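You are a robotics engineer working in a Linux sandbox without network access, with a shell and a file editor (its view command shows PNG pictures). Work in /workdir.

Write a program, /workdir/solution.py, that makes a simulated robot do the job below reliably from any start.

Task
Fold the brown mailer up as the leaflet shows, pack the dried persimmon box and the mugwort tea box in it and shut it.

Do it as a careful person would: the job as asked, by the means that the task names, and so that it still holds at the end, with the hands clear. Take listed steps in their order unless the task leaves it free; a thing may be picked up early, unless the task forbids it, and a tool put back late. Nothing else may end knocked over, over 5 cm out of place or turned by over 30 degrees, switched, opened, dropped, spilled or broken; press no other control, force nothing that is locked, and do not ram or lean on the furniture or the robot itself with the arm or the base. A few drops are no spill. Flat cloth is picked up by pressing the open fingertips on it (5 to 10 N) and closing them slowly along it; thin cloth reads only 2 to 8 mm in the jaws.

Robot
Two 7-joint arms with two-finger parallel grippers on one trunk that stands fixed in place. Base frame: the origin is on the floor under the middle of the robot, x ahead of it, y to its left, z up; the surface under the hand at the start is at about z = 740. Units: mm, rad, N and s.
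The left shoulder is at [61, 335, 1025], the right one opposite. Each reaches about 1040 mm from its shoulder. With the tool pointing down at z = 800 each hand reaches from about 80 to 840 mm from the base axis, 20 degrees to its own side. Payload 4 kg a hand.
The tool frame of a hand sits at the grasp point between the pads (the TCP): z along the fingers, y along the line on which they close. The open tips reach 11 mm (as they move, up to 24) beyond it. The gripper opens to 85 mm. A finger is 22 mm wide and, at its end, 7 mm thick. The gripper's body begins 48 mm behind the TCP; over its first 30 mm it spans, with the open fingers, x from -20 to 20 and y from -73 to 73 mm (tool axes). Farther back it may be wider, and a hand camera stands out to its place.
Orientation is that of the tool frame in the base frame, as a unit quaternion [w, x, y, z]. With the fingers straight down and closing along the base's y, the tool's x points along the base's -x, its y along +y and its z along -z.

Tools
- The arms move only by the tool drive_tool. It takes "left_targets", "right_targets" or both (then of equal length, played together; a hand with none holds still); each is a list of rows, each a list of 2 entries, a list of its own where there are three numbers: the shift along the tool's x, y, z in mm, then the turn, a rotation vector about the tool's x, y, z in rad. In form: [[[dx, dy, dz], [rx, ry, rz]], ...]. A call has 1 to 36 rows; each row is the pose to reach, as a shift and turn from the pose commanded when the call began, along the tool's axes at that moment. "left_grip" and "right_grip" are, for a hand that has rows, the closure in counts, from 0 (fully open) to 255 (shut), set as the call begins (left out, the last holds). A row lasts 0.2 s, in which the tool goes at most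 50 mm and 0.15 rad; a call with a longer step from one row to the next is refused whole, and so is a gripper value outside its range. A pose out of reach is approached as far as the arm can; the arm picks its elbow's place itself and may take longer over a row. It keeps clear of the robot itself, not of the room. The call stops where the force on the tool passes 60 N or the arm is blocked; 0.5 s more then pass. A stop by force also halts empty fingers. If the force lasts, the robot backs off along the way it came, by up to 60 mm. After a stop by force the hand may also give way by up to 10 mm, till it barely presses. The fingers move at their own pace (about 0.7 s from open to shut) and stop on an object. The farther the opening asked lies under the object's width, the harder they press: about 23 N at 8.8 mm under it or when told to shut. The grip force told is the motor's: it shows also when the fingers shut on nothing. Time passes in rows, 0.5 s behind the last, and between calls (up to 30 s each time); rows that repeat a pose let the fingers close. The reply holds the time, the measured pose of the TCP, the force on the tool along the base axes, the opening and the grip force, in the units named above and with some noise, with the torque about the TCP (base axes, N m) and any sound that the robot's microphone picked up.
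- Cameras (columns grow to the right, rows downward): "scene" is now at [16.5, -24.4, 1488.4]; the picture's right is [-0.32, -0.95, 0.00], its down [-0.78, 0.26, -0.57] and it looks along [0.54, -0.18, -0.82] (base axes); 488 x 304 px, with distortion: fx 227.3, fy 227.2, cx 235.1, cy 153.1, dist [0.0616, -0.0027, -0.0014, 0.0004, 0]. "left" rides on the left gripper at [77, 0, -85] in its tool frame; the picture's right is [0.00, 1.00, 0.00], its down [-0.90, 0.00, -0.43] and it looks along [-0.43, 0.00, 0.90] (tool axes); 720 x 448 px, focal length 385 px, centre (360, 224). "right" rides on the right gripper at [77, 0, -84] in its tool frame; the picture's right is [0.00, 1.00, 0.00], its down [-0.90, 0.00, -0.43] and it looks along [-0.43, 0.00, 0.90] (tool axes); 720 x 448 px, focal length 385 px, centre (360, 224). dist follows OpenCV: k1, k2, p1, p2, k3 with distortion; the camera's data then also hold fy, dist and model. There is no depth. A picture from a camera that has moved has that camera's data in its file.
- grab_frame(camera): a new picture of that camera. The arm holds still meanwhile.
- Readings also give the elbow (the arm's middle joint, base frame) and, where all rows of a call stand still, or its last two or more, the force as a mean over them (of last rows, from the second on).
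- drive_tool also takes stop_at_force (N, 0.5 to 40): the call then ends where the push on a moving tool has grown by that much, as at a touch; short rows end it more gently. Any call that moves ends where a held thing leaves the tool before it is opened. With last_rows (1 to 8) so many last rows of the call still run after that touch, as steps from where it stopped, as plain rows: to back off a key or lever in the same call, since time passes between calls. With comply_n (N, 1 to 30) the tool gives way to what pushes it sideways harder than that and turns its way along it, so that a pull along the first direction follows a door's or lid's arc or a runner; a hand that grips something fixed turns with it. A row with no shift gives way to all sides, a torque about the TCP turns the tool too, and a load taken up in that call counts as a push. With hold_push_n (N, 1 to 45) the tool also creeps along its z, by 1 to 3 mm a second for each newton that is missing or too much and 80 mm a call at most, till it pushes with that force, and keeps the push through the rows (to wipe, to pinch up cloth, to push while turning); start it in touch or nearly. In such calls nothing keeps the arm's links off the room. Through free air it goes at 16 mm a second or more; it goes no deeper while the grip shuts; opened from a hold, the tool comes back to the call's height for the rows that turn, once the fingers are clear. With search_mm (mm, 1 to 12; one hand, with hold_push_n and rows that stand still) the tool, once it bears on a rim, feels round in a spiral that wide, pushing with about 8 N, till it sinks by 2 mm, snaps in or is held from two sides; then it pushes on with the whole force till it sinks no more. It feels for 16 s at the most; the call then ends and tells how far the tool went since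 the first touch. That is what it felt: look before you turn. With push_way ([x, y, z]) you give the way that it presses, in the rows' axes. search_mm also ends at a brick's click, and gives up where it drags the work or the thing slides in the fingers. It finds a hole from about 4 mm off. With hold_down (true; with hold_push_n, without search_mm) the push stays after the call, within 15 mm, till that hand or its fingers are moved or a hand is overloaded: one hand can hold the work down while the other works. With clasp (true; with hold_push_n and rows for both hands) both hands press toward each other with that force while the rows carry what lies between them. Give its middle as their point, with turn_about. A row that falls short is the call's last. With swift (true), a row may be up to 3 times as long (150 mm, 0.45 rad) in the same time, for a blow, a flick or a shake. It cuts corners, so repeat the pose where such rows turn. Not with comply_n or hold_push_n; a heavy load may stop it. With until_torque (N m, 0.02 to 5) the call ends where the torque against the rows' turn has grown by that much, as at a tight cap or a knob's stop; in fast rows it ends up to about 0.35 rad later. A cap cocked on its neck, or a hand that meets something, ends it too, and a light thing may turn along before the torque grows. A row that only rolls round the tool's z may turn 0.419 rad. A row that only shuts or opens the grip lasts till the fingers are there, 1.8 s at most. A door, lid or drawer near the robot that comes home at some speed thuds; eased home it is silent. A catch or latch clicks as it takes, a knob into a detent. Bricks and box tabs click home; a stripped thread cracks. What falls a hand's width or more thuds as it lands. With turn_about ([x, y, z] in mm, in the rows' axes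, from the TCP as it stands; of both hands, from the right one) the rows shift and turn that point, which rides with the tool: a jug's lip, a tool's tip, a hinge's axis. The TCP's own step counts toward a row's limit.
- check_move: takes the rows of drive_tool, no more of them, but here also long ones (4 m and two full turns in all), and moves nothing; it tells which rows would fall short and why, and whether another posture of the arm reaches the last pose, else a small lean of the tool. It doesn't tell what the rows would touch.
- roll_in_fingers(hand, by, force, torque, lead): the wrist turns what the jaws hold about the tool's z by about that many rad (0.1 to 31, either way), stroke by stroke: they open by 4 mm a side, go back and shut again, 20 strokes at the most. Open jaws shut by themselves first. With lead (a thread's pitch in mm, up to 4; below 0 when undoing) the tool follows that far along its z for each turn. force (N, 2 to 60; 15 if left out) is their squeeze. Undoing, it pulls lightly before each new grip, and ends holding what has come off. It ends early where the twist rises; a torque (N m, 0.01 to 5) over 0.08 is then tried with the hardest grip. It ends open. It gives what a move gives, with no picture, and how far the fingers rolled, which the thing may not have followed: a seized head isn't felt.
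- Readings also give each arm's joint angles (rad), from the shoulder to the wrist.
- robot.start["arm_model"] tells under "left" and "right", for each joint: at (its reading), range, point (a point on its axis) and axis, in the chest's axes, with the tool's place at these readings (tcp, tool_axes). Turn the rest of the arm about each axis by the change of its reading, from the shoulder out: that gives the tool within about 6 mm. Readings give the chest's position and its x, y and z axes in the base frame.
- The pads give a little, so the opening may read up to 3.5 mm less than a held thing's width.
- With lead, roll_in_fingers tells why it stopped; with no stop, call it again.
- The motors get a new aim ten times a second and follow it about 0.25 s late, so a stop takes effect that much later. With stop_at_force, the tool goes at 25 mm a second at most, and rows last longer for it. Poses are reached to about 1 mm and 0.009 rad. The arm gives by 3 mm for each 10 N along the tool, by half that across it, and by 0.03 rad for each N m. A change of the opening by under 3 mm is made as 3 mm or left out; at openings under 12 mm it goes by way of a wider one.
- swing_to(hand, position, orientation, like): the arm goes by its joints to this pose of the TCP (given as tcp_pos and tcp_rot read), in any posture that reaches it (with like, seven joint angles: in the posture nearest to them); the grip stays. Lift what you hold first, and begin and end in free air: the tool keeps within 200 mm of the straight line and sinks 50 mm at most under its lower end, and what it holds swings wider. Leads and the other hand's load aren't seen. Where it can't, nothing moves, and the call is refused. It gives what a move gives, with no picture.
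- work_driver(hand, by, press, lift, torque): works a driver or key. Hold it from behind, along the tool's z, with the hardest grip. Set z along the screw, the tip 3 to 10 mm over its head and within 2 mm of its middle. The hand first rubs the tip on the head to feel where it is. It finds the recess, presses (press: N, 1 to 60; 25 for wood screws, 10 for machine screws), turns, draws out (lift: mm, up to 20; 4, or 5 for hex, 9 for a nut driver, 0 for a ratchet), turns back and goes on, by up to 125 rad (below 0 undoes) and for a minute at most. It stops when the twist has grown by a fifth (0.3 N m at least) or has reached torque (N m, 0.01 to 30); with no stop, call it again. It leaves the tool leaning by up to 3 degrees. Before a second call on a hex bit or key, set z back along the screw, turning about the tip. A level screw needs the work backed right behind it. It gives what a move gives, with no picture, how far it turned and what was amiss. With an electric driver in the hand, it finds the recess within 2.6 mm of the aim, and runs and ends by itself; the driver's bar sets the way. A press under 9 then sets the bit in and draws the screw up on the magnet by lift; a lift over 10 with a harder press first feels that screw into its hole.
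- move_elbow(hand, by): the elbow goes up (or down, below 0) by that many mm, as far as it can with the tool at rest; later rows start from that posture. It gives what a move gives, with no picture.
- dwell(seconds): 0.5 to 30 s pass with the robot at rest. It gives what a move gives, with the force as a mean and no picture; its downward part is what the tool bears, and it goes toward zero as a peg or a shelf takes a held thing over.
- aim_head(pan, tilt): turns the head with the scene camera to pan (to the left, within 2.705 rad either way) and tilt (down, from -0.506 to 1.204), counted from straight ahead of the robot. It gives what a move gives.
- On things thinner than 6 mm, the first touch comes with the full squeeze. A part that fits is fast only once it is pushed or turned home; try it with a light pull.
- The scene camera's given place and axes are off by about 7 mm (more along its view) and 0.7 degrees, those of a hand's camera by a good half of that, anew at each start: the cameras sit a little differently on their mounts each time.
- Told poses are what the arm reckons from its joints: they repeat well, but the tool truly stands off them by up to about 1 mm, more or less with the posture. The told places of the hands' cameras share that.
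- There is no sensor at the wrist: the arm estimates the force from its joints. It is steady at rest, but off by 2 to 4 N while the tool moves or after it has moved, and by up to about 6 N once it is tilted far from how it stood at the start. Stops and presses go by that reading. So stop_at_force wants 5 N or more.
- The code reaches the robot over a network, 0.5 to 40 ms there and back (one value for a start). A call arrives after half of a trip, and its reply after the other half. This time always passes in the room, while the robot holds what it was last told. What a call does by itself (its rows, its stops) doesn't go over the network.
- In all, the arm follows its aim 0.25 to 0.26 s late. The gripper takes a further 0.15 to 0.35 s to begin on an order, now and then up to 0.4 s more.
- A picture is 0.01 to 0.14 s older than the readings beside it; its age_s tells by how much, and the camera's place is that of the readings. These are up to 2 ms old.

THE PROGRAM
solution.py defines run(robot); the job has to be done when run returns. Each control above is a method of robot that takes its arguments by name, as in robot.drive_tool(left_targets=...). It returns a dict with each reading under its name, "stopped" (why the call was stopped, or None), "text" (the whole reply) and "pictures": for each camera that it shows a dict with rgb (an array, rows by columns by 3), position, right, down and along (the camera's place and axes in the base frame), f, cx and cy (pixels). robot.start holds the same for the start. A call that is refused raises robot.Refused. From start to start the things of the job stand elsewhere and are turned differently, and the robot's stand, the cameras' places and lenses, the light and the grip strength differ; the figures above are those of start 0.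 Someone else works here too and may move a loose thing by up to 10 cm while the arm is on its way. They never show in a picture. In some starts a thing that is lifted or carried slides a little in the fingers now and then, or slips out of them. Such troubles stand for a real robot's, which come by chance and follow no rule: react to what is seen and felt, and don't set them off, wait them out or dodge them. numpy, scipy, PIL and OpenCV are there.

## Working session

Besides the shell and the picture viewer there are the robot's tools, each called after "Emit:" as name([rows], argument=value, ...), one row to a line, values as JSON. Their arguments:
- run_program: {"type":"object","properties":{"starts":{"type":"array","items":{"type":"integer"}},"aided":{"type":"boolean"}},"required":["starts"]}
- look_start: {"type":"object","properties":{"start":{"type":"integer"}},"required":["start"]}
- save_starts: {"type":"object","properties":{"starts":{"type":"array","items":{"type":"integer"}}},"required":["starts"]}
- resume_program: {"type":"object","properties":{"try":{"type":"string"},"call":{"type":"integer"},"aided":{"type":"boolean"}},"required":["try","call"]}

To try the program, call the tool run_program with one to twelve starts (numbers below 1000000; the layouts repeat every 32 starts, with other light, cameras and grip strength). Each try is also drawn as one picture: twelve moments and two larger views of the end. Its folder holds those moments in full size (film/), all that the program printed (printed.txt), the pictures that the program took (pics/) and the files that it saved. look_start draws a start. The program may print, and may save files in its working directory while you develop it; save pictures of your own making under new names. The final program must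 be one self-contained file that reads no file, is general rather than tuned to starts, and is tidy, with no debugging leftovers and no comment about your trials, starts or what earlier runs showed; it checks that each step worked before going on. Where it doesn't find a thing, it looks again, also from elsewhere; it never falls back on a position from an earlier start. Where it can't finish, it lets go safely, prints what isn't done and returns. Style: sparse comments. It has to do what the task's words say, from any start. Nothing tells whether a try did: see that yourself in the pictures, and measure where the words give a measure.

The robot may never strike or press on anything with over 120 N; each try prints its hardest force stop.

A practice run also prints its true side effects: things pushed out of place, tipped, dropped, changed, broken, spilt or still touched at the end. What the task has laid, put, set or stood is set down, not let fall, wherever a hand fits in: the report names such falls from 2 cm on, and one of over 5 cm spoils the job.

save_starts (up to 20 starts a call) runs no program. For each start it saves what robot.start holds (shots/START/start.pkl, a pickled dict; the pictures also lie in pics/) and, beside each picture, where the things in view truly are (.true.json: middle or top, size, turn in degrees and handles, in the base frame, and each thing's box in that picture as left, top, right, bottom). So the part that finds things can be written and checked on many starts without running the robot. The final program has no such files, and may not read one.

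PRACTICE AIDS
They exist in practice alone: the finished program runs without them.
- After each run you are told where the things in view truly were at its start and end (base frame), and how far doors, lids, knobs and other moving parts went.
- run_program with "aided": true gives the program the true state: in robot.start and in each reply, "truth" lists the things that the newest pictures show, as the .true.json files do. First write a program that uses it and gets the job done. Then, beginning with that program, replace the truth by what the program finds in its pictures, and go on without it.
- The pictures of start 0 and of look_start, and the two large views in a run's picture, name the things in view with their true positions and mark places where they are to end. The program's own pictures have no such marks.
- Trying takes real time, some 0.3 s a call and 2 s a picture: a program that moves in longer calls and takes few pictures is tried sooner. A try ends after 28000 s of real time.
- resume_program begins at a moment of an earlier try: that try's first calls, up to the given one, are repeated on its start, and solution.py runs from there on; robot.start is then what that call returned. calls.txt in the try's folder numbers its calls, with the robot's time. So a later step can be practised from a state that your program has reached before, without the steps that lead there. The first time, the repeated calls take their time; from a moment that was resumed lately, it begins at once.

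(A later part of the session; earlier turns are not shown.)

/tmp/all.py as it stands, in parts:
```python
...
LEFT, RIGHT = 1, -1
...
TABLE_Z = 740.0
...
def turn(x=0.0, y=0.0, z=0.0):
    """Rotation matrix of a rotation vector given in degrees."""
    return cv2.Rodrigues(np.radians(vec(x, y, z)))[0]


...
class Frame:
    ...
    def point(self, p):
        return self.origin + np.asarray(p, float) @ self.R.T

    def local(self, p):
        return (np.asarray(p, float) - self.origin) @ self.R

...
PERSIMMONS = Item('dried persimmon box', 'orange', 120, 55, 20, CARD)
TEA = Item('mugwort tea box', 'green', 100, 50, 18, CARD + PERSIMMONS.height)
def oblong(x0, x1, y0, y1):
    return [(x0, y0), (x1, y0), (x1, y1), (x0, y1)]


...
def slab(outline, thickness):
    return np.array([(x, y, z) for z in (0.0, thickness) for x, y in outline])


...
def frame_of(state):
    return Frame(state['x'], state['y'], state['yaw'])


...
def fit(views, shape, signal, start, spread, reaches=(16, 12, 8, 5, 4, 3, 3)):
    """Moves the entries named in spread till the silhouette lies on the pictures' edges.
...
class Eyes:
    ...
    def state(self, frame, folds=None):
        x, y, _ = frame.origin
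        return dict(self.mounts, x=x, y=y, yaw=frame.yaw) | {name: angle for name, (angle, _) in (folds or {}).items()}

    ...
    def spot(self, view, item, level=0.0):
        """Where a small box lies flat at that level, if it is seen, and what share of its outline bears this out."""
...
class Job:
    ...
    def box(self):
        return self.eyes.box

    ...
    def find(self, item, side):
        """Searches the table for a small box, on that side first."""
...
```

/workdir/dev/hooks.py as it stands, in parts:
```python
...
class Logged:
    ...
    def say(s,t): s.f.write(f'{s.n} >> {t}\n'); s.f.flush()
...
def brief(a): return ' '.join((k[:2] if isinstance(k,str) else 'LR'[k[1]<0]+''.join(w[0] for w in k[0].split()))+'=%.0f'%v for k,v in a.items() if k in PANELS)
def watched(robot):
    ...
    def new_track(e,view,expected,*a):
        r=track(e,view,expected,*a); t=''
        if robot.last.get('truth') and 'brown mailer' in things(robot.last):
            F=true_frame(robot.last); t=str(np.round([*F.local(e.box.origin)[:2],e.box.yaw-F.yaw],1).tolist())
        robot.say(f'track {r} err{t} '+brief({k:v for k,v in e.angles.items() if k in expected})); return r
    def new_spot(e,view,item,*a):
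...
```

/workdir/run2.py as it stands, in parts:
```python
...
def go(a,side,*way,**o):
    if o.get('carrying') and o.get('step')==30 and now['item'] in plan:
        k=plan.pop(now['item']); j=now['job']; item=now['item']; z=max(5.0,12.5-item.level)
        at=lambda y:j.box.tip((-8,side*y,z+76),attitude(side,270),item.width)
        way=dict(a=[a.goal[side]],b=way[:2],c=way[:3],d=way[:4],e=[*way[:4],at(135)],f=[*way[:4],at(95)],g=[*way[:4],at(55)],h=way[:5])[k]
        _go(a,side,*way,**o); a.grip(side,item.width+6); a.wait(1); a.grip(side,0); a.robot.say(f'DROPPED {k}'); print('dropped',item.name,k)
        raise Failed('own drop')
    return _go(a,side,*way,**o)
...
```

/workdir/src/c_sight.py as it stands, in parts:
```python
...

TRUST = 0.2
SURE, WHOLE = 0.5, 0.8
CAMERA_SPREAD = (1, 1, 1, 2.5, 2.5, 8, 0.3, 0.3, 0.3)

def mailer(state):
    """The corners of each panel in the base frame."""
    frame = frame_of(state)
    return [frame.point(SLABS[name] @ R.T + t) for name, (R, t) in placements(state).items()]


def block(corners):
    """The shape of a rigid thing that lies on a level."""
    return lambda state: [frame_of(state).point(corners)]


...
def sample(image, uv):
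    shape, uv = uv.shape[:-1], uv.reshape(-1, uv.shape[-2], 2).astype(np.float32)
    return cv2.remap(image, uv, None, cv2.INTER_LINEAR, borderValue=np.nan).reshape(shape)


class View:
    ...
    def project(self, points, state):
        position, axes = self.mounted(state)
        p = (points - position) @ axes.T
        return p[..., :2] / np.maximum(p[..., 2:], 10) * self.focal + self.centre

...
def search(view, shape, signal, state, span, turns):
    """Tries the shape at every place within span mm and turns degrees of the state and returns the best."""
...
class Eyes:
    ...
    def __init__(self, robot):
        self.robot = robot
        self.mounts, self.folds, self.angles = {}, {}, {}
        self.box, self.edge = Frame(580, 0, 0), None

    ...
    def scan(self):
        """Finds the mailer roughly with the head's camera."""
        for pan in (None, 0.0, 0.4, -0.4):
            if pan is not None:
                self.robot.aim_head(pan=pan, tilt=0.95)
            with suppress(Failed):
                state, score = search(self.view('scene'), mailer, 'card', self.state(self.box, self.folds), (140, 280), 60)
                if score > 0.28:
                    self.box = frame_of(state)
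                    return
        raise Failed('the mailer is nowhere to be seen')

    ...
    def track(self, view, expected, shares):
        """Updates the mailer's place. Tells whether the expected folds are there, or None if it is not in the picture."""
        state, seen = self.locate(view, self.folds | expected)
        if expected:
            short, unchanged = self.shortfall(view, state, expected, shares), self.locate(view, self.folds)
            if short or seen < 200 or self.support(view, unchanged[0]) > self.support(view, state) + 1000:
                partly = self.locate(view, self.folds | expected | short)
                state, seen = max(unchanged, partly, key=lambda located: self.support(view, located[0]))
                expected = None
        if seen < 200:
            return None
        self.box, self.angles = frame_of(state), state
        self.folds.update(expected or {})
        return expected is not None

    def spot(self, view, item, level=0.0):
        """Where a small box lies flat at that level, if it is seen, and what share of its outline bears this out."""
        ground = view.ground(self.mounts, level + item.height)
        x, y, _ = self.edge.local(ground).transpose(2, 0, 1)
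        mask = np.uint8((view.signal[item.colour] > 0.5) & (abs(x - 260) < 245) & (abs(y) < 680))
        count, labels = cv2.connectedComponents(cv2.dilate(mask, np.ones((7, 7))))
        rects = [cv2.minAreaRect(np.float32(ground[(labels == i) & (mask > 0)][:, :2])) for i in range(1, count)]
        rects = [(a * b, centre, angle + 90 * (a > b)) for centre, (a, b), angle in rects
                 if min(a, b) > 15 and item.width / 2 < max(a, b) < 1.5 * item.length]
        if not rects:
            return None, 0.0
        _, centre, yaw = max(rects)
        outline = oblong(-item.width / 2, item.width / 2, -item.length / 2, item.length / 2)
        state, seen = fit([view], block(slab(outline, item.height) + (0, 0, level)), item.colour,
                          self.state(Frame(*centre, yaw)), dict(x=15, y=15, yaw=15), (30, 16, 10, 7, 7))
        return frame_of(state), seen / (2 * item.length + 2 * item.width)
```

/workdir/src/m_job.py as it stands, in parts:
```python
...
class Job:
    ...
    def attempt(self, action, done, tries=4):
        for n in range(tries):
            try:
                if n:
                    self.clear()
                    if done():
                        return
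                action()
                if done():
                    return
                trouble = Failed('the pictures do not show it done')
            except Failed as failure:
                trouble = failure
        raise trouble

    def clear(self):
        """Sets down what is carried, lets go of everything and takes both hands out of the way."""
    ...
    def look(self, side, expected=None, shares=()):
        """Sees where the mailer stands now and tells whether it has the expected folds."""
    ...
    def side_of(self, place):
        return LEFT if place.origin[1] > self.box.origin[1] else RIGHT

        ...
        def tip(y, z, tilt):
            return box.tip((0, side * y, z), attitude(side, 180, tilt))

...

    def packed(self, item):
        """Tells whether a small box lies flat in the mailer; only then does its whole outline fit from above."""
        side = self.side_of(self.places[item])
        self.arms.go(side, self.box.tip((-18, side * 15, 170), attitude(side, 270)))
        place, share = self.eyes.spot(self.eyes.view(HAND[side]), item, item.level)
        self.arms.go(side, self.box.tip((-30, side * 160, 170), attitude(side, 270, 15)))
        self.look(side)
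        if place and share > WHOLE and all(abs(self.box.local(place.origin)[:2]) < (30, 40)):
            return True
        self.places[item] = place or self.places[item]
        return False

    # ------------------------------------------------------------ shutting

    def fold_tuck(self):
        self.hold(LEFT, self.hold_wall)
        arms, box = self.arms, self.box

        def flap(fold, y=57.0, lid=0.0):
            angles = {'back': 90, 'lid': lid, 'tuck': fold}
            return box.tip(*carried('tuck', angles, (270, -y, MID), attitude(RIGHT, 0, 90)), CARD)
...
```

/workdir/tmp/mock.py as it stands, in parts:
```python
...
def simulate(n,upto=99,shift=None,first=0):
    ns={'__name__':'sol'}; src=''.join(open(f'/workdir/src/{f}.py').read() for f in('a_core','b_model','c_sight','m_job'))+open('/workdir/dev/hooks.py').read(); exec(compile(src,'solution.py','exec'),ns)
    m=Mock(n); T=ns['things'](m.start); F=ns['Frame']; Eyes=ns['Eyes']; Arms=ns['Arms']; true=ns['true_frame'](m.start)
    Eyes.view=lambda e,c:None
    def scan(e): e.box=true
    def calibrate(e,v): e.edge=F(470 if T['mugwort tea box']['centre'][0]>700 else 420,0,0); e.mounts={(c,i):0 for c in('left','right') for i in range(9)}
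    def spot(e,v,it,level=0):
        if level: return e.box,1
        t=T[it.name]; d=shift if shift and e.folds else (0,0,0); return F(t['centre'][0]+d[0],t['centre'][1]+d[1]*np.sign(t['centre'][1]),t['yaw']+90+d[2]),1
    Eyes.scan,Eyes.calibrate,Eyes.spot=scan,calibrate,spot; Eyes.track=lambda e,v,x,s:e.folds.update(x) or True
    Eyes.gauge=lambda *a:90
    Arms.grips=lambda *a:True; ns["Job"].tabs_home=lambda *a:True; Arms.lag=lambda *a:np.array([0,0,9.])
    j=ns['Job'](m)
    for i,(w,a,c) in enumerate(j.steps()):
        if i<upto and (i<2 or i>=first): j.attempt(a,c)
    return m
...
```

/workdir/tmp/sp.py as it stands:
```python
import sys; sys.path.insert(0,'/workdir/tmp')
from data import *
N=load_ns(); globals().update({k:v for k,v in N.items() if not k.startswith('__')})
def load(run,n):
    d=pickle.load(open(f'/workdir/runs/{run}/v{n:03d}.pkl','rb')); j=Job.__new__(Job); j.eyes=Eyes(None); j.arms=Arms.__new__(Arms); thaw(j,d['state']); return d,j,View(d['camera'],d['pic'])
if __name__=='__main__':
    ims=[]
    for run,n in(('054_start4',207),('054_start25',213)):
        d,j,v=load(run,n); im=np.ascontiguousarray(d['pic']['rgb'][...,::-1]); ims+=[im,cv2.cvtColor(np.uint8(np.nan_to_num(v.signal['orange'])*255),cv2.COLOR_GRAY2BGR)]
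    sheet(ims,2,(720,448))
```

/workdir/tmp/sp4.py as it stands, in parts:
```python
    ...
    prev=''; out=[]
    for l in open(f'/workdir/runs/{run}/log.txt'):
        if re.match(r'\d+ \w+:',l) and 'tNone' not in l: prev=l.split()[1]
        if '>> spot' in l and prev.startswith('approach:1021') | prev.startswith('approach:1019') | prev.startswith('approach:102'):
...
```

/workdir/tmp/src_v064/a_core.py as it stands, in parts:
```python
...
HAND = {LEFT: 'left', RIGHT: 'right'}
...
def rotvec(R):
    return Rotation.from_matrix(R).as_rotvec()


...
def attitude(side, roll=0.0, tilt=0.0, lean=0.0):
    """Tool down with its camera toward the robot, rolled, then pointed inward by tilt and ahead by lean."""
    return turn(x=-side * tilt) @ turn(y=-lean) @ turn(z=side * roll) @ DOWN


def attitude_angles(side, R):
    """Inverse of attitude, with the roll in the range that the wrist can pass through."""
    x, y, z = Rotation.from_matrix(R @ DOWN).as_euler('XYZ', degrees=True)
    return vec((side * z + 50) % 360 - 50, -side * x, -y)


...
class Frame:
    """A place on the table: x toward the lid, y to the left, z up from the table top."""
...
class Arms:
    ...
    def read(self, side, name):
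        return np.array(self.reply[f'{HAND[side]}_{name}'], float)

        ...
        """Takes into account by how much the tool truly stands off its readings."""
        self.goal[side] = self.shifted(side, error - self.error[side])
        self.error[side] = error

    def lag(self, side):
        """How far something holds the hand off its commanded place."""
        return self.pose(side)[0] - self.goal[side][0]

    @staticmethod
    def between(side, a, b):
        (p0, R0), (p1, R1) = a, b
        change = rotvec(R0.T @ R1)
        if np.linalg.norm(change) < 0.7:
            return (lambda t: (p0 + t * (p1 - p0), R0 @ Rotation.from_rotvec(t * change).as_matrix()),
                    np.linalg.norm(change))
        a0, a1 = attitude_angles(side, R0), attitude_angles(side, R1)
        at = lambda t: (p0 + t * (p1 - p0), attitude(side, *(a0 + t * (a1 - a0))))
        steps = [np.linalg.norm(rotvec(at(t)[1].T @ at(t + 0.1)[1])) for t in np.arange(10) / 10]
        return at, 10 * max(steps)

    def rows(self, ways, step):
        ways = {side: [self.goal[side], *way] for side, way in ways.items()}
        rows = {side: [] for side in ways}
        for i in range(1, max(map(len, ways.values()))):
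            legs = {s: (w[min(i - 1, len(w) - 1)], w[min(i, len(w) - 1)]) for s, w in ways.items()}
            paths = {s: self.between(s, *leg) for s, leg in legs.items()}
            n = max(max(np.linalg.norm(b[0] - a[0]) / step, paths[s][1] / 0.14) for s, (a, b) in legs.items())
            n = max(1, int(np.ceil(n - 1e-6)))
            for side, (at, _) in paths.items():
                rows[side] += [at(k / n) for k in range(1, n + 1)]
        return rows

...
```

View /workdir/tmp/a.png

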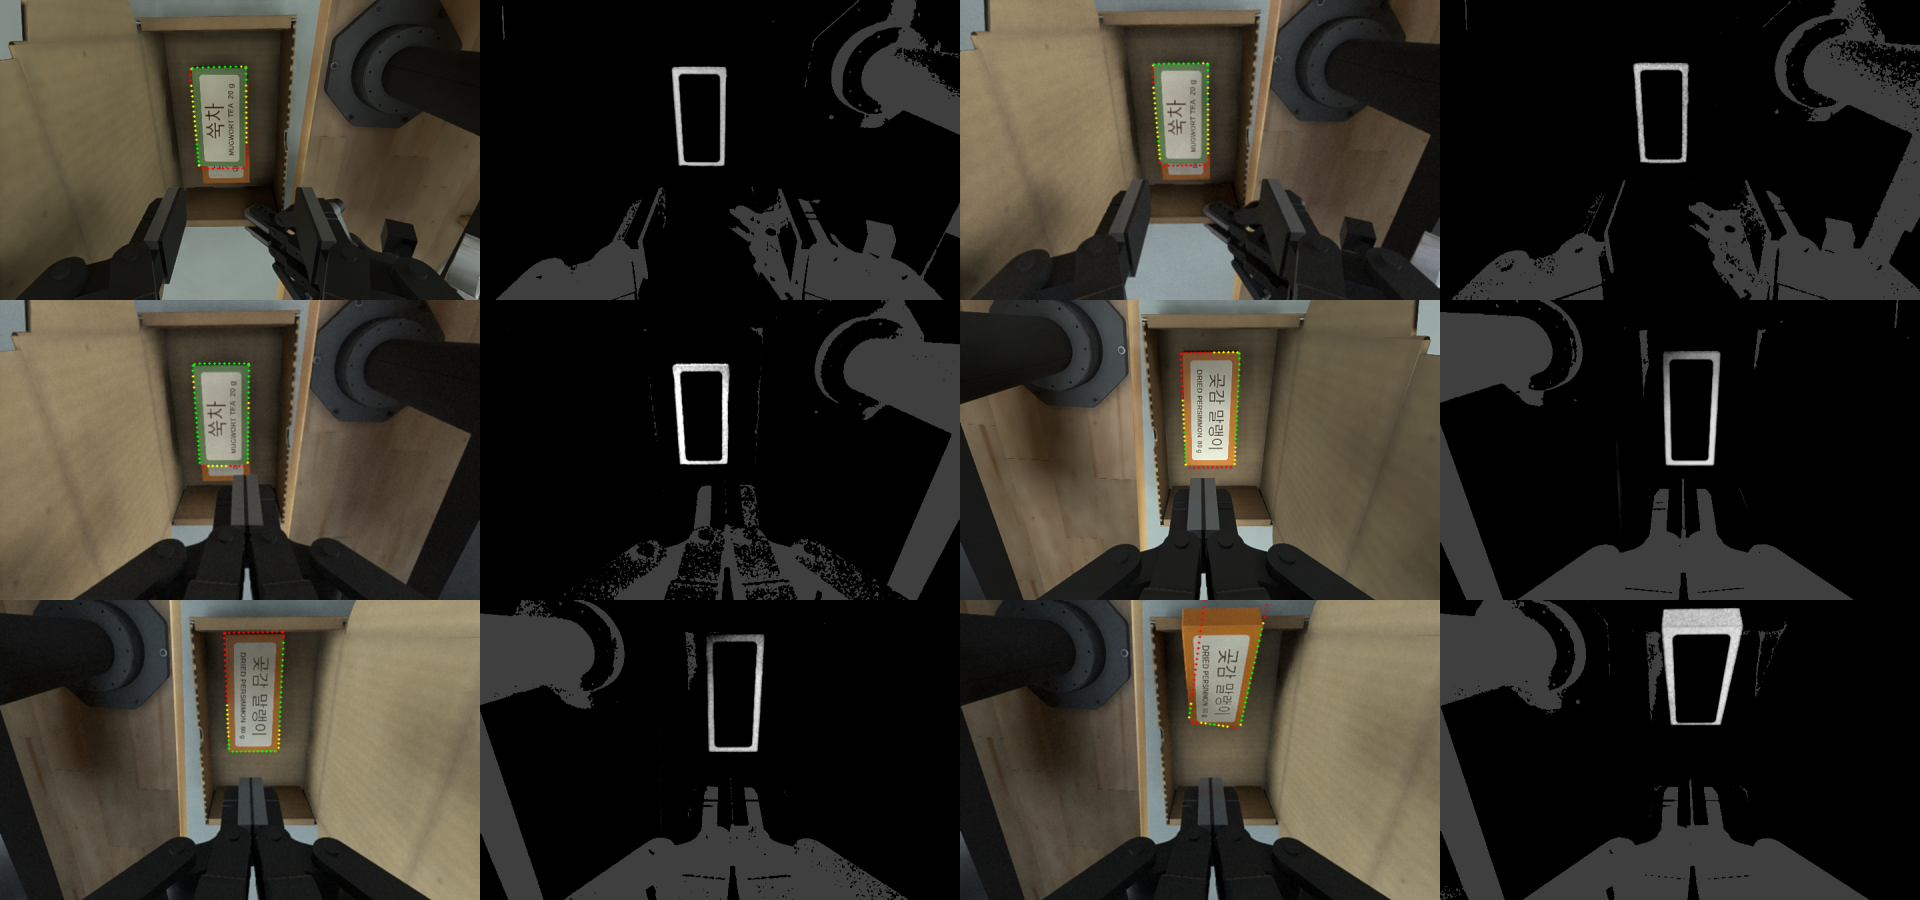

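```bash
cd /workdir/tmp; cat > sp6.py <<'E'
from sp import *
import sys
def summit(e,view,item,place):
    corners=slab(oblong(-item.width/2,item.width/2,-item.length/2,item.length/2),item.height)
    def shape(state): return [frame_of(state).point(corners@turn(x=state['tilt']).T+(0,0,state['z']))]
    st,seen=fit([view],shape,item.colour,e.state(place)|dict(z=item.level),dict(x=15,y=15,yaw=15,z=15,tilt=20),(30,16,10,7,7))
    return shape(st)[0][:,2].max()-TABLE_Z,seen/(2*item.length+2*item.width),st
for run in sorted(glob.glob('/workdir/runs/068_start*')):
    run=run.split('/')[-1]; prev=''
    for l in open(f'/workdir/runs/{run}/log.txt'):
        if re.match(r'\d+ \w+:',l) and 'tNone' not in l: prev=l.split()[1]
        if '>> spot' in l and prev.startswith('packed'):
            n=int(l.split()[0]); it=PERSIMMONS if 'dried' in l else TEA
            d,j,v=load(run,n); p,s=j.eyes.spot(v,it,it.level)
            if p:
                h,s2,st=summit(j.eyes,v,it,p)
                print(run,n,it.name[:5],f'{s:.2f} -> top {h:.0f} share {s2:.2f} z {st["z"]:.0f} tilt {st["tilt"]:.0f}',j.box.local(frame_of(st).origin)[:2].round(), l[l.find('true'):].strip())
            else: print(run,n,'none')
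E
python3 sp6.py
```

```text
068_start102 230 dried 1.07 -> top 19 share 1.11 z -1 tilt -0 [-0.  9.] true [571.0, -42.0, 753.0] -88.0 tilt 0
068_start102 266 mugwo 0.00 -> top 41 share 0.00 z 23 tilt 0 [  -7. -107.] true [569.0, -194.0, 780.0] -87.0 tilt 42
068_start102 292 none
068_start102 316 mugwo 0.90 -> top 32 share 1.08 z 12 tilt 3 [ 3. -6.] true [575.0, -62.0, 772.0] -87.0 tilt 0
068_start87 227 dried 0.20 -> top 23 share 0.20 z 3 tilt -0 [ -5. 105.] true [508.0, 82.0, 789.0] -87.0 tilt 43
068_start87 253 none
068_start87 277 dried 1.07 -> top 21 share 1.09 z -0 tilt -1 [1. 7.] true [521.0, -36.0, 753.0] -87.0 tilt 0
068_start87 319 mugwo 0.88 -> top 33 share 1.03 z 13 tilt 1 [ 2. -7.] true [522.0, -55.0, 772.0] -88.0 tilt 0
068_start88 225 dried 0.43 -> top 85 share 0.90 z 33 tilt 37 [-9. 54.] true [506.0, 47.0, 787.0] -86.0 tilt 37
068_start88 251 dried 1.01 -> top 22 share 1.00 z -0 tilt -2 [-9. 26.] true [507.0, 25.0, 753.0] -86.0 tilt 0
068_start88 284 none
068_start88 318 none
068_start88 342 mugwo 0.93 -> top 33 share 1.07 z 13 tilt 2 [ 1. -7.] true [519.0, -15.0, 772.0] -87.0 tilt 0
068_start89 237 dried 1.09 -> top 20 share 1.07 z -1 tilt -1 [ 2. 10.] true [518.0, 45.0, 753.0] -87.0 tilt 0
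068_start89 274 mugwo 0.55 -> top 91 share 0.90 z 47 tilt -35 [  8. -71.] true [528.0, -33.0, 799.0] -87.0 tilt 35
068_start89 300 mugwo 0.97 -> top 36 share 1.07 z 18 tilt 0 [ 10. -38.] true [528.0, -7.0, 772.0] -87.0 tilt 0
068_start90 233 dried 1.09 -> top 21 share 1.04 z 1 tilt -0 [ 0. 10.] true [570.0, -7.0, 753.0] -87.0 tilt 0
068_start90 275 mugwo 0.78 -> top 31 share 1.08 z 12 tilt 2 [ 3. -7.] true [573.0, -29.0, 772.0] -88.0 tilt 0
068_start90 289 mugwo 0.90 -> top 32 share 1.08 z 13 tilt 2 [ 2. -6.] true [572.0, -29.0, 772.0] -88.0 tilt 0
068_start91 230 dried 1.06 -> top 20 share 1.09 z -2 tilt -2 [1. 9.] true [568.0, 5.0, 753.0] -86.0 tilt 0
068_start91 266 mugwo 0.55 -> top 83 share 1.08 z 43 tilt -28 [-10. -53.] true [562.0, -58.0, 794.0] -86.0 tilt 27
068_start91 292 mugwo 0.97 -> top 38 share 0.98 z 20 tilt -0 [-11. -38.] true [560.0, -49.0, 772.0] -87.0 tilt 0
068_start92 226 dried 0.19 -> top 23 share 0.20 z 3 tilt -0 [ -6. 114.] true [502.0, 136.0, 786.0] -88.0 tilt 39
068_start92 252 none
068_start92 276 dried 1.06 -> top 21 share 1.06 z -1 tilt -2 [1. 8.] true [517.0, 13.0, 753.0] -88.0 tilt 0
068_start92 314 mugwo 0.40 -> top 80 share 0.55 z 61 tilt 1 [ -9. -93.] true [513.0, -94.0, 815.0] -88.0 tilt 0
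068_start92 340 mugwo 0.33 -> top 55 share 0.33 z 23 tilt -18 [ 17. -70.] true [513.0, -81.0, 803.0] -88.0 tilt 55
068_start92 366 mugwo 0.32 -> top 40 share 0.33 z 10 tilt -15 [ 17. -69.] true [513.0, -81.0, 803.0] -88.0 tilt 55
068_start93 234 dried 0.70 -> top 18 share 0.91 z -8 tilt -5 [-7.  6.] true [507.0, 6.0, 753.0] -86.0 tilt 0
068_start93 260 dried 0.70 -> top 13 share 0.90 z -7 tilt -0 [-7.  6.] true [507.0, 6.0, 753.0] -86.0 tilt 0
068_start93 286 dried 0.70 -> top 15 share 0.93 z -8 tilt -3 [-7.  6.] true [507.0, 5.0, 753.0] -86.0 tilt 0
068_start94 224 dried 0.41 -> top 85 share 0.90 z 31 tilt 39 [-10.  53.] true [508.0, 49.0, 787.0] -89.0 tilt 37
068_start94 250 dried 1.01 -> top 21 share 1.00 z -1 tilt -1 [-10.  25.] true [507.0, 27.0, 753.0] -89.0 tilt 0
068_start94 283 mugwo 0.53 -> top 83 share 1.10 z 44 tilt -28 [ -6. -52.] true [512.0, -47.0, 793.0] -89.0 tilt 27
068_start94 309 mugwo 0.88 -> top 53 share 0.95 z 18 tilt 22 [ -6. -36.] true [511.0, -40.0, 770.0] -89.0 tilt 22
068_start95 234 dried 0.44 -> top 86 share 1.10 z 34 tilt 37 [-7. 56.] true [508.0, 44.0, 787.0] -86.0 tilt 37
068_start95 260 dried 0.63 -> top 14 share 0.74 z -11 tilt -5 [-9. 22.] true [509.0, 21.0, 753.0] -86.0 tilt 0
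068_start95 286 dried 0.67 -> top 12 share 0.80 z -10 tilt -2 [-8. 22.] true [509.0, 20.0, 753.0] -86.0 tilt 0
068_start96 226 dried 0.19 -> top 23 share 0.19 z 3 tilt -0 [ -4. 115.] true [508.0, 124.0, 785.0] -87.0 tilt 38
068_start96 252 none
068_start96 276 dried 1.09 -> top 21 share 1.07 z -1 tilt -2 [1. 9.] true [522.0, -2.0, 753.0] -87.0 tilt 0
068_start96 312 mugwo 1.07 -> top 35 share 1.08 z 17 tilt 0 [-5. -9.] true [517.0, -23.0, 772.0] -87.0 tilt 0
068_start98 215 none
068_start98 239 dried 1.09 -> top 21 share 1.10 z 1 tilt -0 [ 2. 10.] true [513.0, 1.0, 753.0] -87.0 tilt 0
068_start98 275 none
068_start98 299 mugwo 0.77 -> top 31 share 1.05 z 11 tilt 2 [ 2. -6.] true [512.0, -22.0, 772.0] -88.0 tilt 0
068_start98 313 mugwo 1.02 -> top 37 share 1.05 z 18 tilt -1 [ 1. -7.] true [512.0, -21.0, 772.0] -88.0 tilt 0
```

```bash
cd /workdir; python3 - <<'E'
import re
p='src/c_sight.py'; s=open(p).read()
s=s.replace("""TRUST = 0.2
SURE, WHOLE = 0.5, 0.8
""","""TRUST, SURE = 0.2, 0.5
""")
s=s.replace('''def block(corners):
    """The shape of a rigid thing that lies on a level."""
    return lambda state: [frame_of(state).point(corners)]
''','''def block(corners):
    """The shape of a rigid thing, which the state may also raise and tilt."""
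    return lambda state: [frame_of(state).point(corners @ turn(x=state.get('tilt', 0)).T + (0, 0, state.get('z', 0)))]
''')
old=s[s.index("        _, centre, yaw = max(rects)"):]
new='''        _, centre, yaw = max(rects)
        state, share, _ = self.match(view, item, Frame(*centre, yaw), level)
        return frame_of(state), share

    def summit(self, view, item, place):
        """How high a small box in the mailer reaches, be it flat or propped up."""
        _, share, corners = self.match(view, item, place, item.level, z=15, tilt=20)
        return corners[:, 2].max() - TABLE_Z if share > SURE else np.inf

    def match(self, view, item, place, level, **freedoms):
        shape = block(slab(oblong(-item.width / 2, item.width / 2, -item.length / 2, item.length / 2), item.height))
        state, seen = fit([view], shape, item.colour, dict(self.state(place), z=level),
                          dict(x=15, y=15, yaw=15, **freedoms), (30, 16, 10, 7, 7))
        return state, seen / (2 * item.length + 2 * item.width), shape(state)[0]
'''
s=s.replace(old,new); open(p,'w').write(s)
p='src/m_job.py'; s=open(p).read()
old=s[s.index("    def packed(self, item):"):s.index("    # ------------------------------------------------------------ shutting")]
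new='''    def packed(self, item):
        """Looks from above whether a small box lies down in the mailer."""
        side = self.side_of(self.places[item])
        self.arms.go(side, self.box.tip((-18, side * 15, 170), attitude(side, 270)))
        view = self.eyes.view(HAND[side])
        self.arms.go(side, self.box.tip((-30, side * 160, 170), attitude(side, 270, 15)))
        self.look(side)
        place, _ = self.eyes.spot(view, item, item.level)
        inside = place and all(abs(self.box.local(place.origin)[:2]) < (30, 45))
        if inside and self.eyes.summit(view, item, place) < item.level + item.height + 18:
            return True
        self.places[item] = place or self.places[item]
        return False

'''
s=s.replace(old,new); open(p,'w').write(s)
E
grep -n WHOLE src/*.py; cd tmp; cat > sp7.py <<'E'
from sp import *
for run in sorted(glob.glob('/workdir/runs/068_start*')):
    run=run.split('/')[-1]; prev=''
    for l in open(f'/workdir/runs/{run}/log.txt'):
        if re.match(r'\d+ \w+:',l) and 'tNone' not in l: prev=l.split()[1]
        if '>> spot' in l and prev.startswith(('packed','look')):
            n=int(l.split()[0]); it=PERSIMMONS if 'dried' in l else TEA
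            d,j,v=load(run,n); p,s=j.eyes.spot(v,it,it.level)
            if p:
                h=j.eyes.summit(v,it,p); ok=all(abs(j.box.local(p.origin)[:2])<(30,45)) and h<it.level+it.height+18
                print(run[4:],n,it.name[:5],ok,f'{h:.0f}', l[l.find('true'):].strip())
E
python3 sp7.py; sed -n 318,355p ../src/m_job.py; sed -n '/def wait_till/,$p' ../src/a_core.py; cat ../run2.py
```

```text
start102 230 dried True 19 true [571.0, -42.0, 753.0] -88.0 tilt 0
start102 266 mugwo False inf true [569.0, -194.0, 780.0] -87.0 tilt 42
start102 316 mugwo True 32 true [575.0, -62.0, 772.0] -87.0 tilt 0
start87 227 dried False inf true [508.0, 82.0, 789.0] -87.0 tilt 43
start87 277 dried True 21 true [521.0, -36.0, 753.0] -87.0 tilt 0
start87 319 mugwo True 33 true [522.0, -55.0, 772.0] -88.0 tilt 0
start88 225 dried False 85 true [506.0, 47.0, 787.0] -86.0 tilt 37
start88 251 dried True 22 true [507.0, 25.0, 753.0] -86.0 tilt 0
start88 342 mugwo True 33 true [519.0, -15.0, 772.0] -87.0 tilt 0
start89 237 dried True 20 true [518.0, 45.0, 753.0] -87.0 tilt 0
start89 274 mugwo False 91 true [528.0, -33.0, 799.0] -87.0 tilt 35
start89 300 mugwo True 36 true [528.0, -7.0, 772.0] -87.0 tilt 0
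start90 233 dried True 21 true [570.0, -7.0, 753.0] -87.0 tilt 0
start90 275 mugwo True 31 true [573.0, -29.0, 772.0] -88.0 tilt 0
start90 289 mugwo True 32 true [572.0, -29.0, 772.0] -88.0 tilt 0
start91 230 dried True 20 true [568.0, 5.0, 753.0] -86.0 tilt 0
start91 266 mugwo False 83 true [562.0, -58.0, 794.0] -86.0 tilt 27
start91 292 mugwo True 38 true [560.0, -49.0, 772.0] -87.0 tilt 0
start92 226 dried False inf true [502.0, 136.0, 786.0] -88.0 tilt 39
start92 276 dried True 21 true [517.0, 13.0, 753.0] -88.0 tilt 0
start92 314 mugwo False 80 true [513.0, -94.0, 815.0] -88.0 tilt 0
start92 340 mugwo False inf true [513.0, -81.0, 803.0] -88.0 tilt 55
start92 366 mugwo False inf true [513.0, -81.0, 803.0] -88.0 tilt 55
start93 234 dried True 18 true [507.0, 6.0, 753.0] -86.0 tilt 0
start93 260 dried True 13 true [507.0, 6.0, 753.0] -86.0 tilt 0
start93 286 dried True 15 true [507.0, 5.0, 753.0] -86.0 tilt 0
start94 224 dried False 85 true [508.0, 49.0, 787.0] -89.0 tilt 37
start94 250 dried True 21 true [507.0, 27.0, 753.0] -89.0 tilt 0
start94 283 mugwo False 83 true [512.0, -47.0, 793.0] -89.0 tilt 27
start94 309 mugwo True 53 true [511.0, -40.0, 770.0] -89.0 tilt 22
start95 234 dried False 86 true [508.0, 44.0, 787.0] -86.0 tilt 37
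start95 260 dried True 14 true [509.0, 21.0, 753.0] -86.0 tilt 0
start95 286 dried True 12 true [509.0, 20.0, 753.0] -86.0 tilt 0
start96 226 dried False inf true [508.0, 124.0, 785.0] -87.0 tilt 38
start96 276 dried True 21 true [522.0, -2.0, 753.0] -87.0 tilt 0
start96 312 mugwo True 35 true [517.0, -23.0, 772.0] -87.0 tilt 0
start98 239 dried True 21 true [513.0, 1.0, 753.0] -87.0 tilt 0
start98 299 mugwo True 31 true [512.0, -22.0, 772.0] -88.0 tilt 0
start98 313 mugwo True 37 true [512.0, -21.0, 772.0] -88.0 tilt 0
        arms.go(RIGHT, *through(most, (108, -6, -6, 6), (78, 0, 4, 0)))
        arms.grip(RIGHT, 30)
        arms.go(RIGHT, arms.backed(RIGHT, 70), step=20)
        self.lift_off(LEFT)
        arms.go(LEFT, self.beside(LEFT))
        self.stand_by(LEFT)

    def pinch(self, side, pose):
        self.arms.go(side, pose, opening=0, step=4, rest=2)
        if not self.arms.grips(side, 1.2, 6):
            raise Failed('the fingers missed the card')

    def raise_front(self):
        """Reaches under the overhanging wall from beyond the table's edge and pushes it over."""
        if not self.squared(2):
            self.square_up()
        self.hold(LEFT, self.hold_floor)
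        arms, box, R = self.arms, self.box, attitude(RIGHT, lean=40)

        def nose(x, z):
            return box.pose(vec(x, -30, z), R, (-11, 0, tip_reach(0)))

        def under(a):
            overlap = 32 - a / 4
            return nose(-FLOOR_X - 62.5 * cos(a) + overlap * cos(50), 62.5 * sin(a) - overlap * sin(50))

        def behind(a, r=43.0):
            return nose(-FLOOR_X - r * cos(a) - MID * sin(a), MID + r * sin(a) - MID * cos(a))

        aside = box.tip((-90, -140, 140), attitude(RIGHT, 30, 5, 10))
        arms.go(RIGHT, aside, nose(-128, 45), nose(-128, 10))
        arms.go(RIGHT, nose(-128, -33), nose(-101, -33), step=20)
        arms.go(RIGHT, *(under(a) for a in range(0, 50, 7)), *(behind(a) for a in range(58, 143, 7)))
        arms.wait(7)
        arms.go(RIGHT, *(behind(a) for a in (120, 100, 80)), nose(-105, 60), step=15)
        arms.go(RIGHT, nose(-105, 95), aside)

    def fold_ears(self, side):
    def wait_till(self, done, seconds=12):
        """Card gives way slowly, so a push is kept up till it has worked."""
        for _ in range(seconds // 2):
            if done():
                break
            self.wait(2)
        return done()

# rehearsal: own drops and far boxes
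PLAN={(568,-170):('f','far'),(565,-83):('g','e'),(602,36):('far','f'),(600,-165):('far','far'),(607,-15):('far','g'),(545,-153):('e','f'),
      (594,-39):('h','far'),(568,-63):('g','g'),(612,-33):('g','b'),(563,-145):('e','h'),(534,-104):('f','a'),(598,-187):('far','e')}
plan={}; now={}
_pack,_go=Job.pack,Arms.go
def pack(j,item):
    now.update(job=j,item=item)
    if plan.get(item)=='far':
        plan.pop(item); side=j.side_of(j.places[item]); j.hold(-side,j.hold_wall); a=j.arms
        p=j.approach(side,item); x,y,_=p.origin; R=attitude(side,270,lean=12); here,there=Frame(x,y,0),Frame(x+97,y,0)
        a.go(side,here.low_tip((0,0,70),R),opening=0); a.go(side,here.low_tip((0,0,item.height+15),R))
        a.go(side,here.low_tip((0,0,item.height-5),R),there.low_tip((0,0,item.height-5),attitude(side,270,lean=26)),step=7)
        j.lift_off(side); a.go(side,here.low_tip((0,0,120),R)); j.stand_by(side); a.robot.say('PUSHED AWAY')
    _pack(j,item)
def go(a,side,*way,**o):
    if o.get('carrying') and o.get('step')==30 and now['item'] in plan:
        k=plan.pop(now['item']); j=now['job']; item=now['item']; z=max(5.0,12.5-item.level)
        at=lambda y:j.box.tip((-8,side*y,z+76),attitude(side,270),item.width)
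        way=dict(a=[a.goal[side]],b=way[:2],c=way[:3],d=way[:4],e=[*way[:4],at(135)],f=[*way[:4],at(95)],g=[*way[:4],at(55)],h=way[:5])[k]
        _go(a,side,*way,**o); a.grip(side,item.width+6); a.wait(1); a.grip(side,0); a.robot.say(f'DROPPED {k}'); print('dropped',item.name,k)
        raise Failed('own drop')
    return _go(a,side,*way,**o)
Job.pack,Arms.go=pack,go
def run(robot):
    c=things(robot.start)['brown mailer']['centre']
    plan.update(zip((PERSIMMONS,TEA),PLAN[min(PLAN,key=lambda k:abs(k[0]-c[0])+abs(k[1]-c[1]))]))
    print(list(plan.values())); plain_run(watched(robot))

def stop(*a): raise SystemExit
Job.fold_tuck=stop
_run=run
def run(robot):
    try: _run(robot)
    except SystemExit: print('both packed')
```

```bash
cd /workdir; cp -r src tmp/src_v069pre; python3 - <<'E'
p='src/c_sight.py'; s=open(p).read()
s=s.replace("self.mounts, self.folds, self.angles = {}, {}, {}","self.mounts, self.folds = {}, {}")
s=s.replace("self.box, self.angles = frame_of(state), state","self.box = frame_of(state)")
open(p,'w').write(s)
p='dev/hooks.py'; s=open(p).read()
s=s.replace("robot.say(f'track {r} err{t} '+brief({k:v for k,v in e.angles.items() if k in expected})); return r","robot.say(f'track {r} err{t}'); return r")
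open(p,'w').write(s)
p='src/a_core.py'; s=open(p).read()
old=s[s.index("    @staticmethod\n    def between"):s.index("    def rows(self")]
new='''    @staticmethod
    def between(side, a, b):
        """The path from one pose to another and its turn in rad; wide turns go the way round that the wrist can."""
        (p0, R0), (p1, R1) = a, b
        change, a0, a1 = rotvec(R0.T @ R1), attitude_angles(side, R0), attitude_angles(side, R1)
        wide = np.linalg.norm(change) >= 0.7

        def at(t):
            R = attitude(side, *(a0 + t * (a1 - a0))) if wide else R0 @ Rotation.from_rotvec(t * change).as_matrix()
            return p0 + t * (p1 - p0), R

        if not wide:
            return at, np.linalg.norm(change)
        return at, 10 * max(np.linalg.norm(rotvec(at(t)[1].T @ at(t + 0.1)[1])) for t in np.arange(10) / 10)

'''
s=s.replace(old,new); open(p,'w').write(s)
p='src/m_job.py'; s=open(p).read()
s=s.replace("""        except Failed as failure:
            with suppress(Failed):
                job.clear()
            print(""","""        except Exception as failure:
            with suppress(Failed):
                job.clear()
            print(""")
open(p,'w').write(s)
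E
grep -n 'angles' src/[a-z]_*.py | grep 'self.angles\|eyes.angles'; cat src/[a-z]_*.py > solution.py; python3 -m pyflakes solution.py 2>&1 | head; awk 'length>130' solution.py; python3 - <<'E'
import ast,re
s=open('/workdir/solution.py').read(); t=ast.parse(s)
names=[n.name for n in ast.walk(t) if isinstance(n,(ast.FunctionDef,ast.ClassDef))]+[x.id for n in t.body if isinstance(n,ast.Assign) for tg in n.targets for x in ast.walk(tg) if isinstance(x,ast.Name)]
print([n for n in names if len(re.findall(r'\b'+n+r'\b',s))<2])
print([l for l in s.split('\n') if re.search(r'truth|pickle|open\(|print\(',l)])
import warnings; warnings.simplefilter('error')
ns={}; exec(s,ns)
for side in (1,-1):
  for a in ((0,0,0),(270,82,0),(0,90,0),(180,90,0)):
    try: print(ns['attitude_angles'](side,ns['attitude'](side,*a)).round())
    except Exception as e: print(a,e)
E
python3 tmp/mock.py 99 3 2>&1 | tail -5
```

```text
python3.13: No module named pyflakes
        inside, outside = (sample(view.signal[signal], view.project(turned.point(points + way * outward) + shifts[:, None], state))
        arms.go(LEFT, box.tip((40, 170, 235), attitude(LEFT, 270, 40)), box.tip((50, 22, 225), attitude(LEFT, 270), 60), opening=60)
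['run']
["            print(f'Gave up, since {failure}. Not done:', '; '.join(what for what, _, _ in steps[n:]))", "    print('The mailer is folded up, packed and shut.')"]
[ 0.  0. -0.]
[270.  82.  -0.]
[ 0. 90. -0.]
[180.  90.  -0.]
[ 0. -0. -0.]
[270.  82.  -0.]
[ 0. 90. -0.]
[180.  90.  -0.]
                      ^^^^^^^^^^^^^^^^^^^^^^^^^^^^^^^^^^^^^^^^^^^^^^^^^^^^^^^^^
  File "solution.py", line 407, in fit
    weights, normals = view.outline(slabs, state)
                       ^^^^^^^^^^^^
AttributeError: 'NoneType' object has no attribute 'outline'
```

```bash
cd /workdir; python3 - <<'E'
p='src/c_sight.py'; s=open(p).read()
s=s.replace("""        inside, outside = (sample(view.signal[signal], view.project(turned.point(points + way * outward) + shifts[:, None], state))
                           for way in (-1, 1))
""","""        probes = (turned.point(points + way * outward) + shifts[:, None] for way in (-1, 1))
        inside, outside = (sample(view.signal[signal], view.project(p, state)) for p in probes)
""")
open(p,'w').write(s)
p='src/m_job.py'; s=open(p).read()
s=s.replace("""        arms.go(LEFT, box.tip((40, 170, 235), attitude(LEFT, 270, 40)), box.tip((50, 22, 225), attitude(LEFT, 270), 60), opening=60)
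""","""        arms.go(LEFT, box.tip((40, 170, 235), attitude(LEFT, 270, 40)), box.tip((50, 22, 225), attitude(LEFT, 270), 60),
                opening=60)
""")
open(p,'w').write(s)
E
grep -n 'spot\|gauge' tmp/mock.py
```

```text
45:    def spot(e,v,it,level=0):
48:    Eyes.scan,Eyes.calibrate,Eyes.spot=scan,calibrate,spot; Eyes.track=lambda e,v,x,s:e.folds.update(x) or True
49:    Eyes.gauge=lambda *a:90
```

```bash
cd /workdir; sed -i 's/    Eyes.gauge=lambda \*a:90/    Eyes.gauge=lambda *a:90; Eyes.summit=lambda *a:20/' tmp/mock.py; cat src/[a-z]_*.py > solution.py; python3 tmp/mock.py 99 3 20 2>&1 | tail -8; cat src/[a-z]_*.py > solution.py; cp solution.py tmp/final_v1.py; wc solution.py
```

```text
start 3
calls 270 time 625
start 20
calls 270 time 624
 1211  6877 58000 solution.py
```

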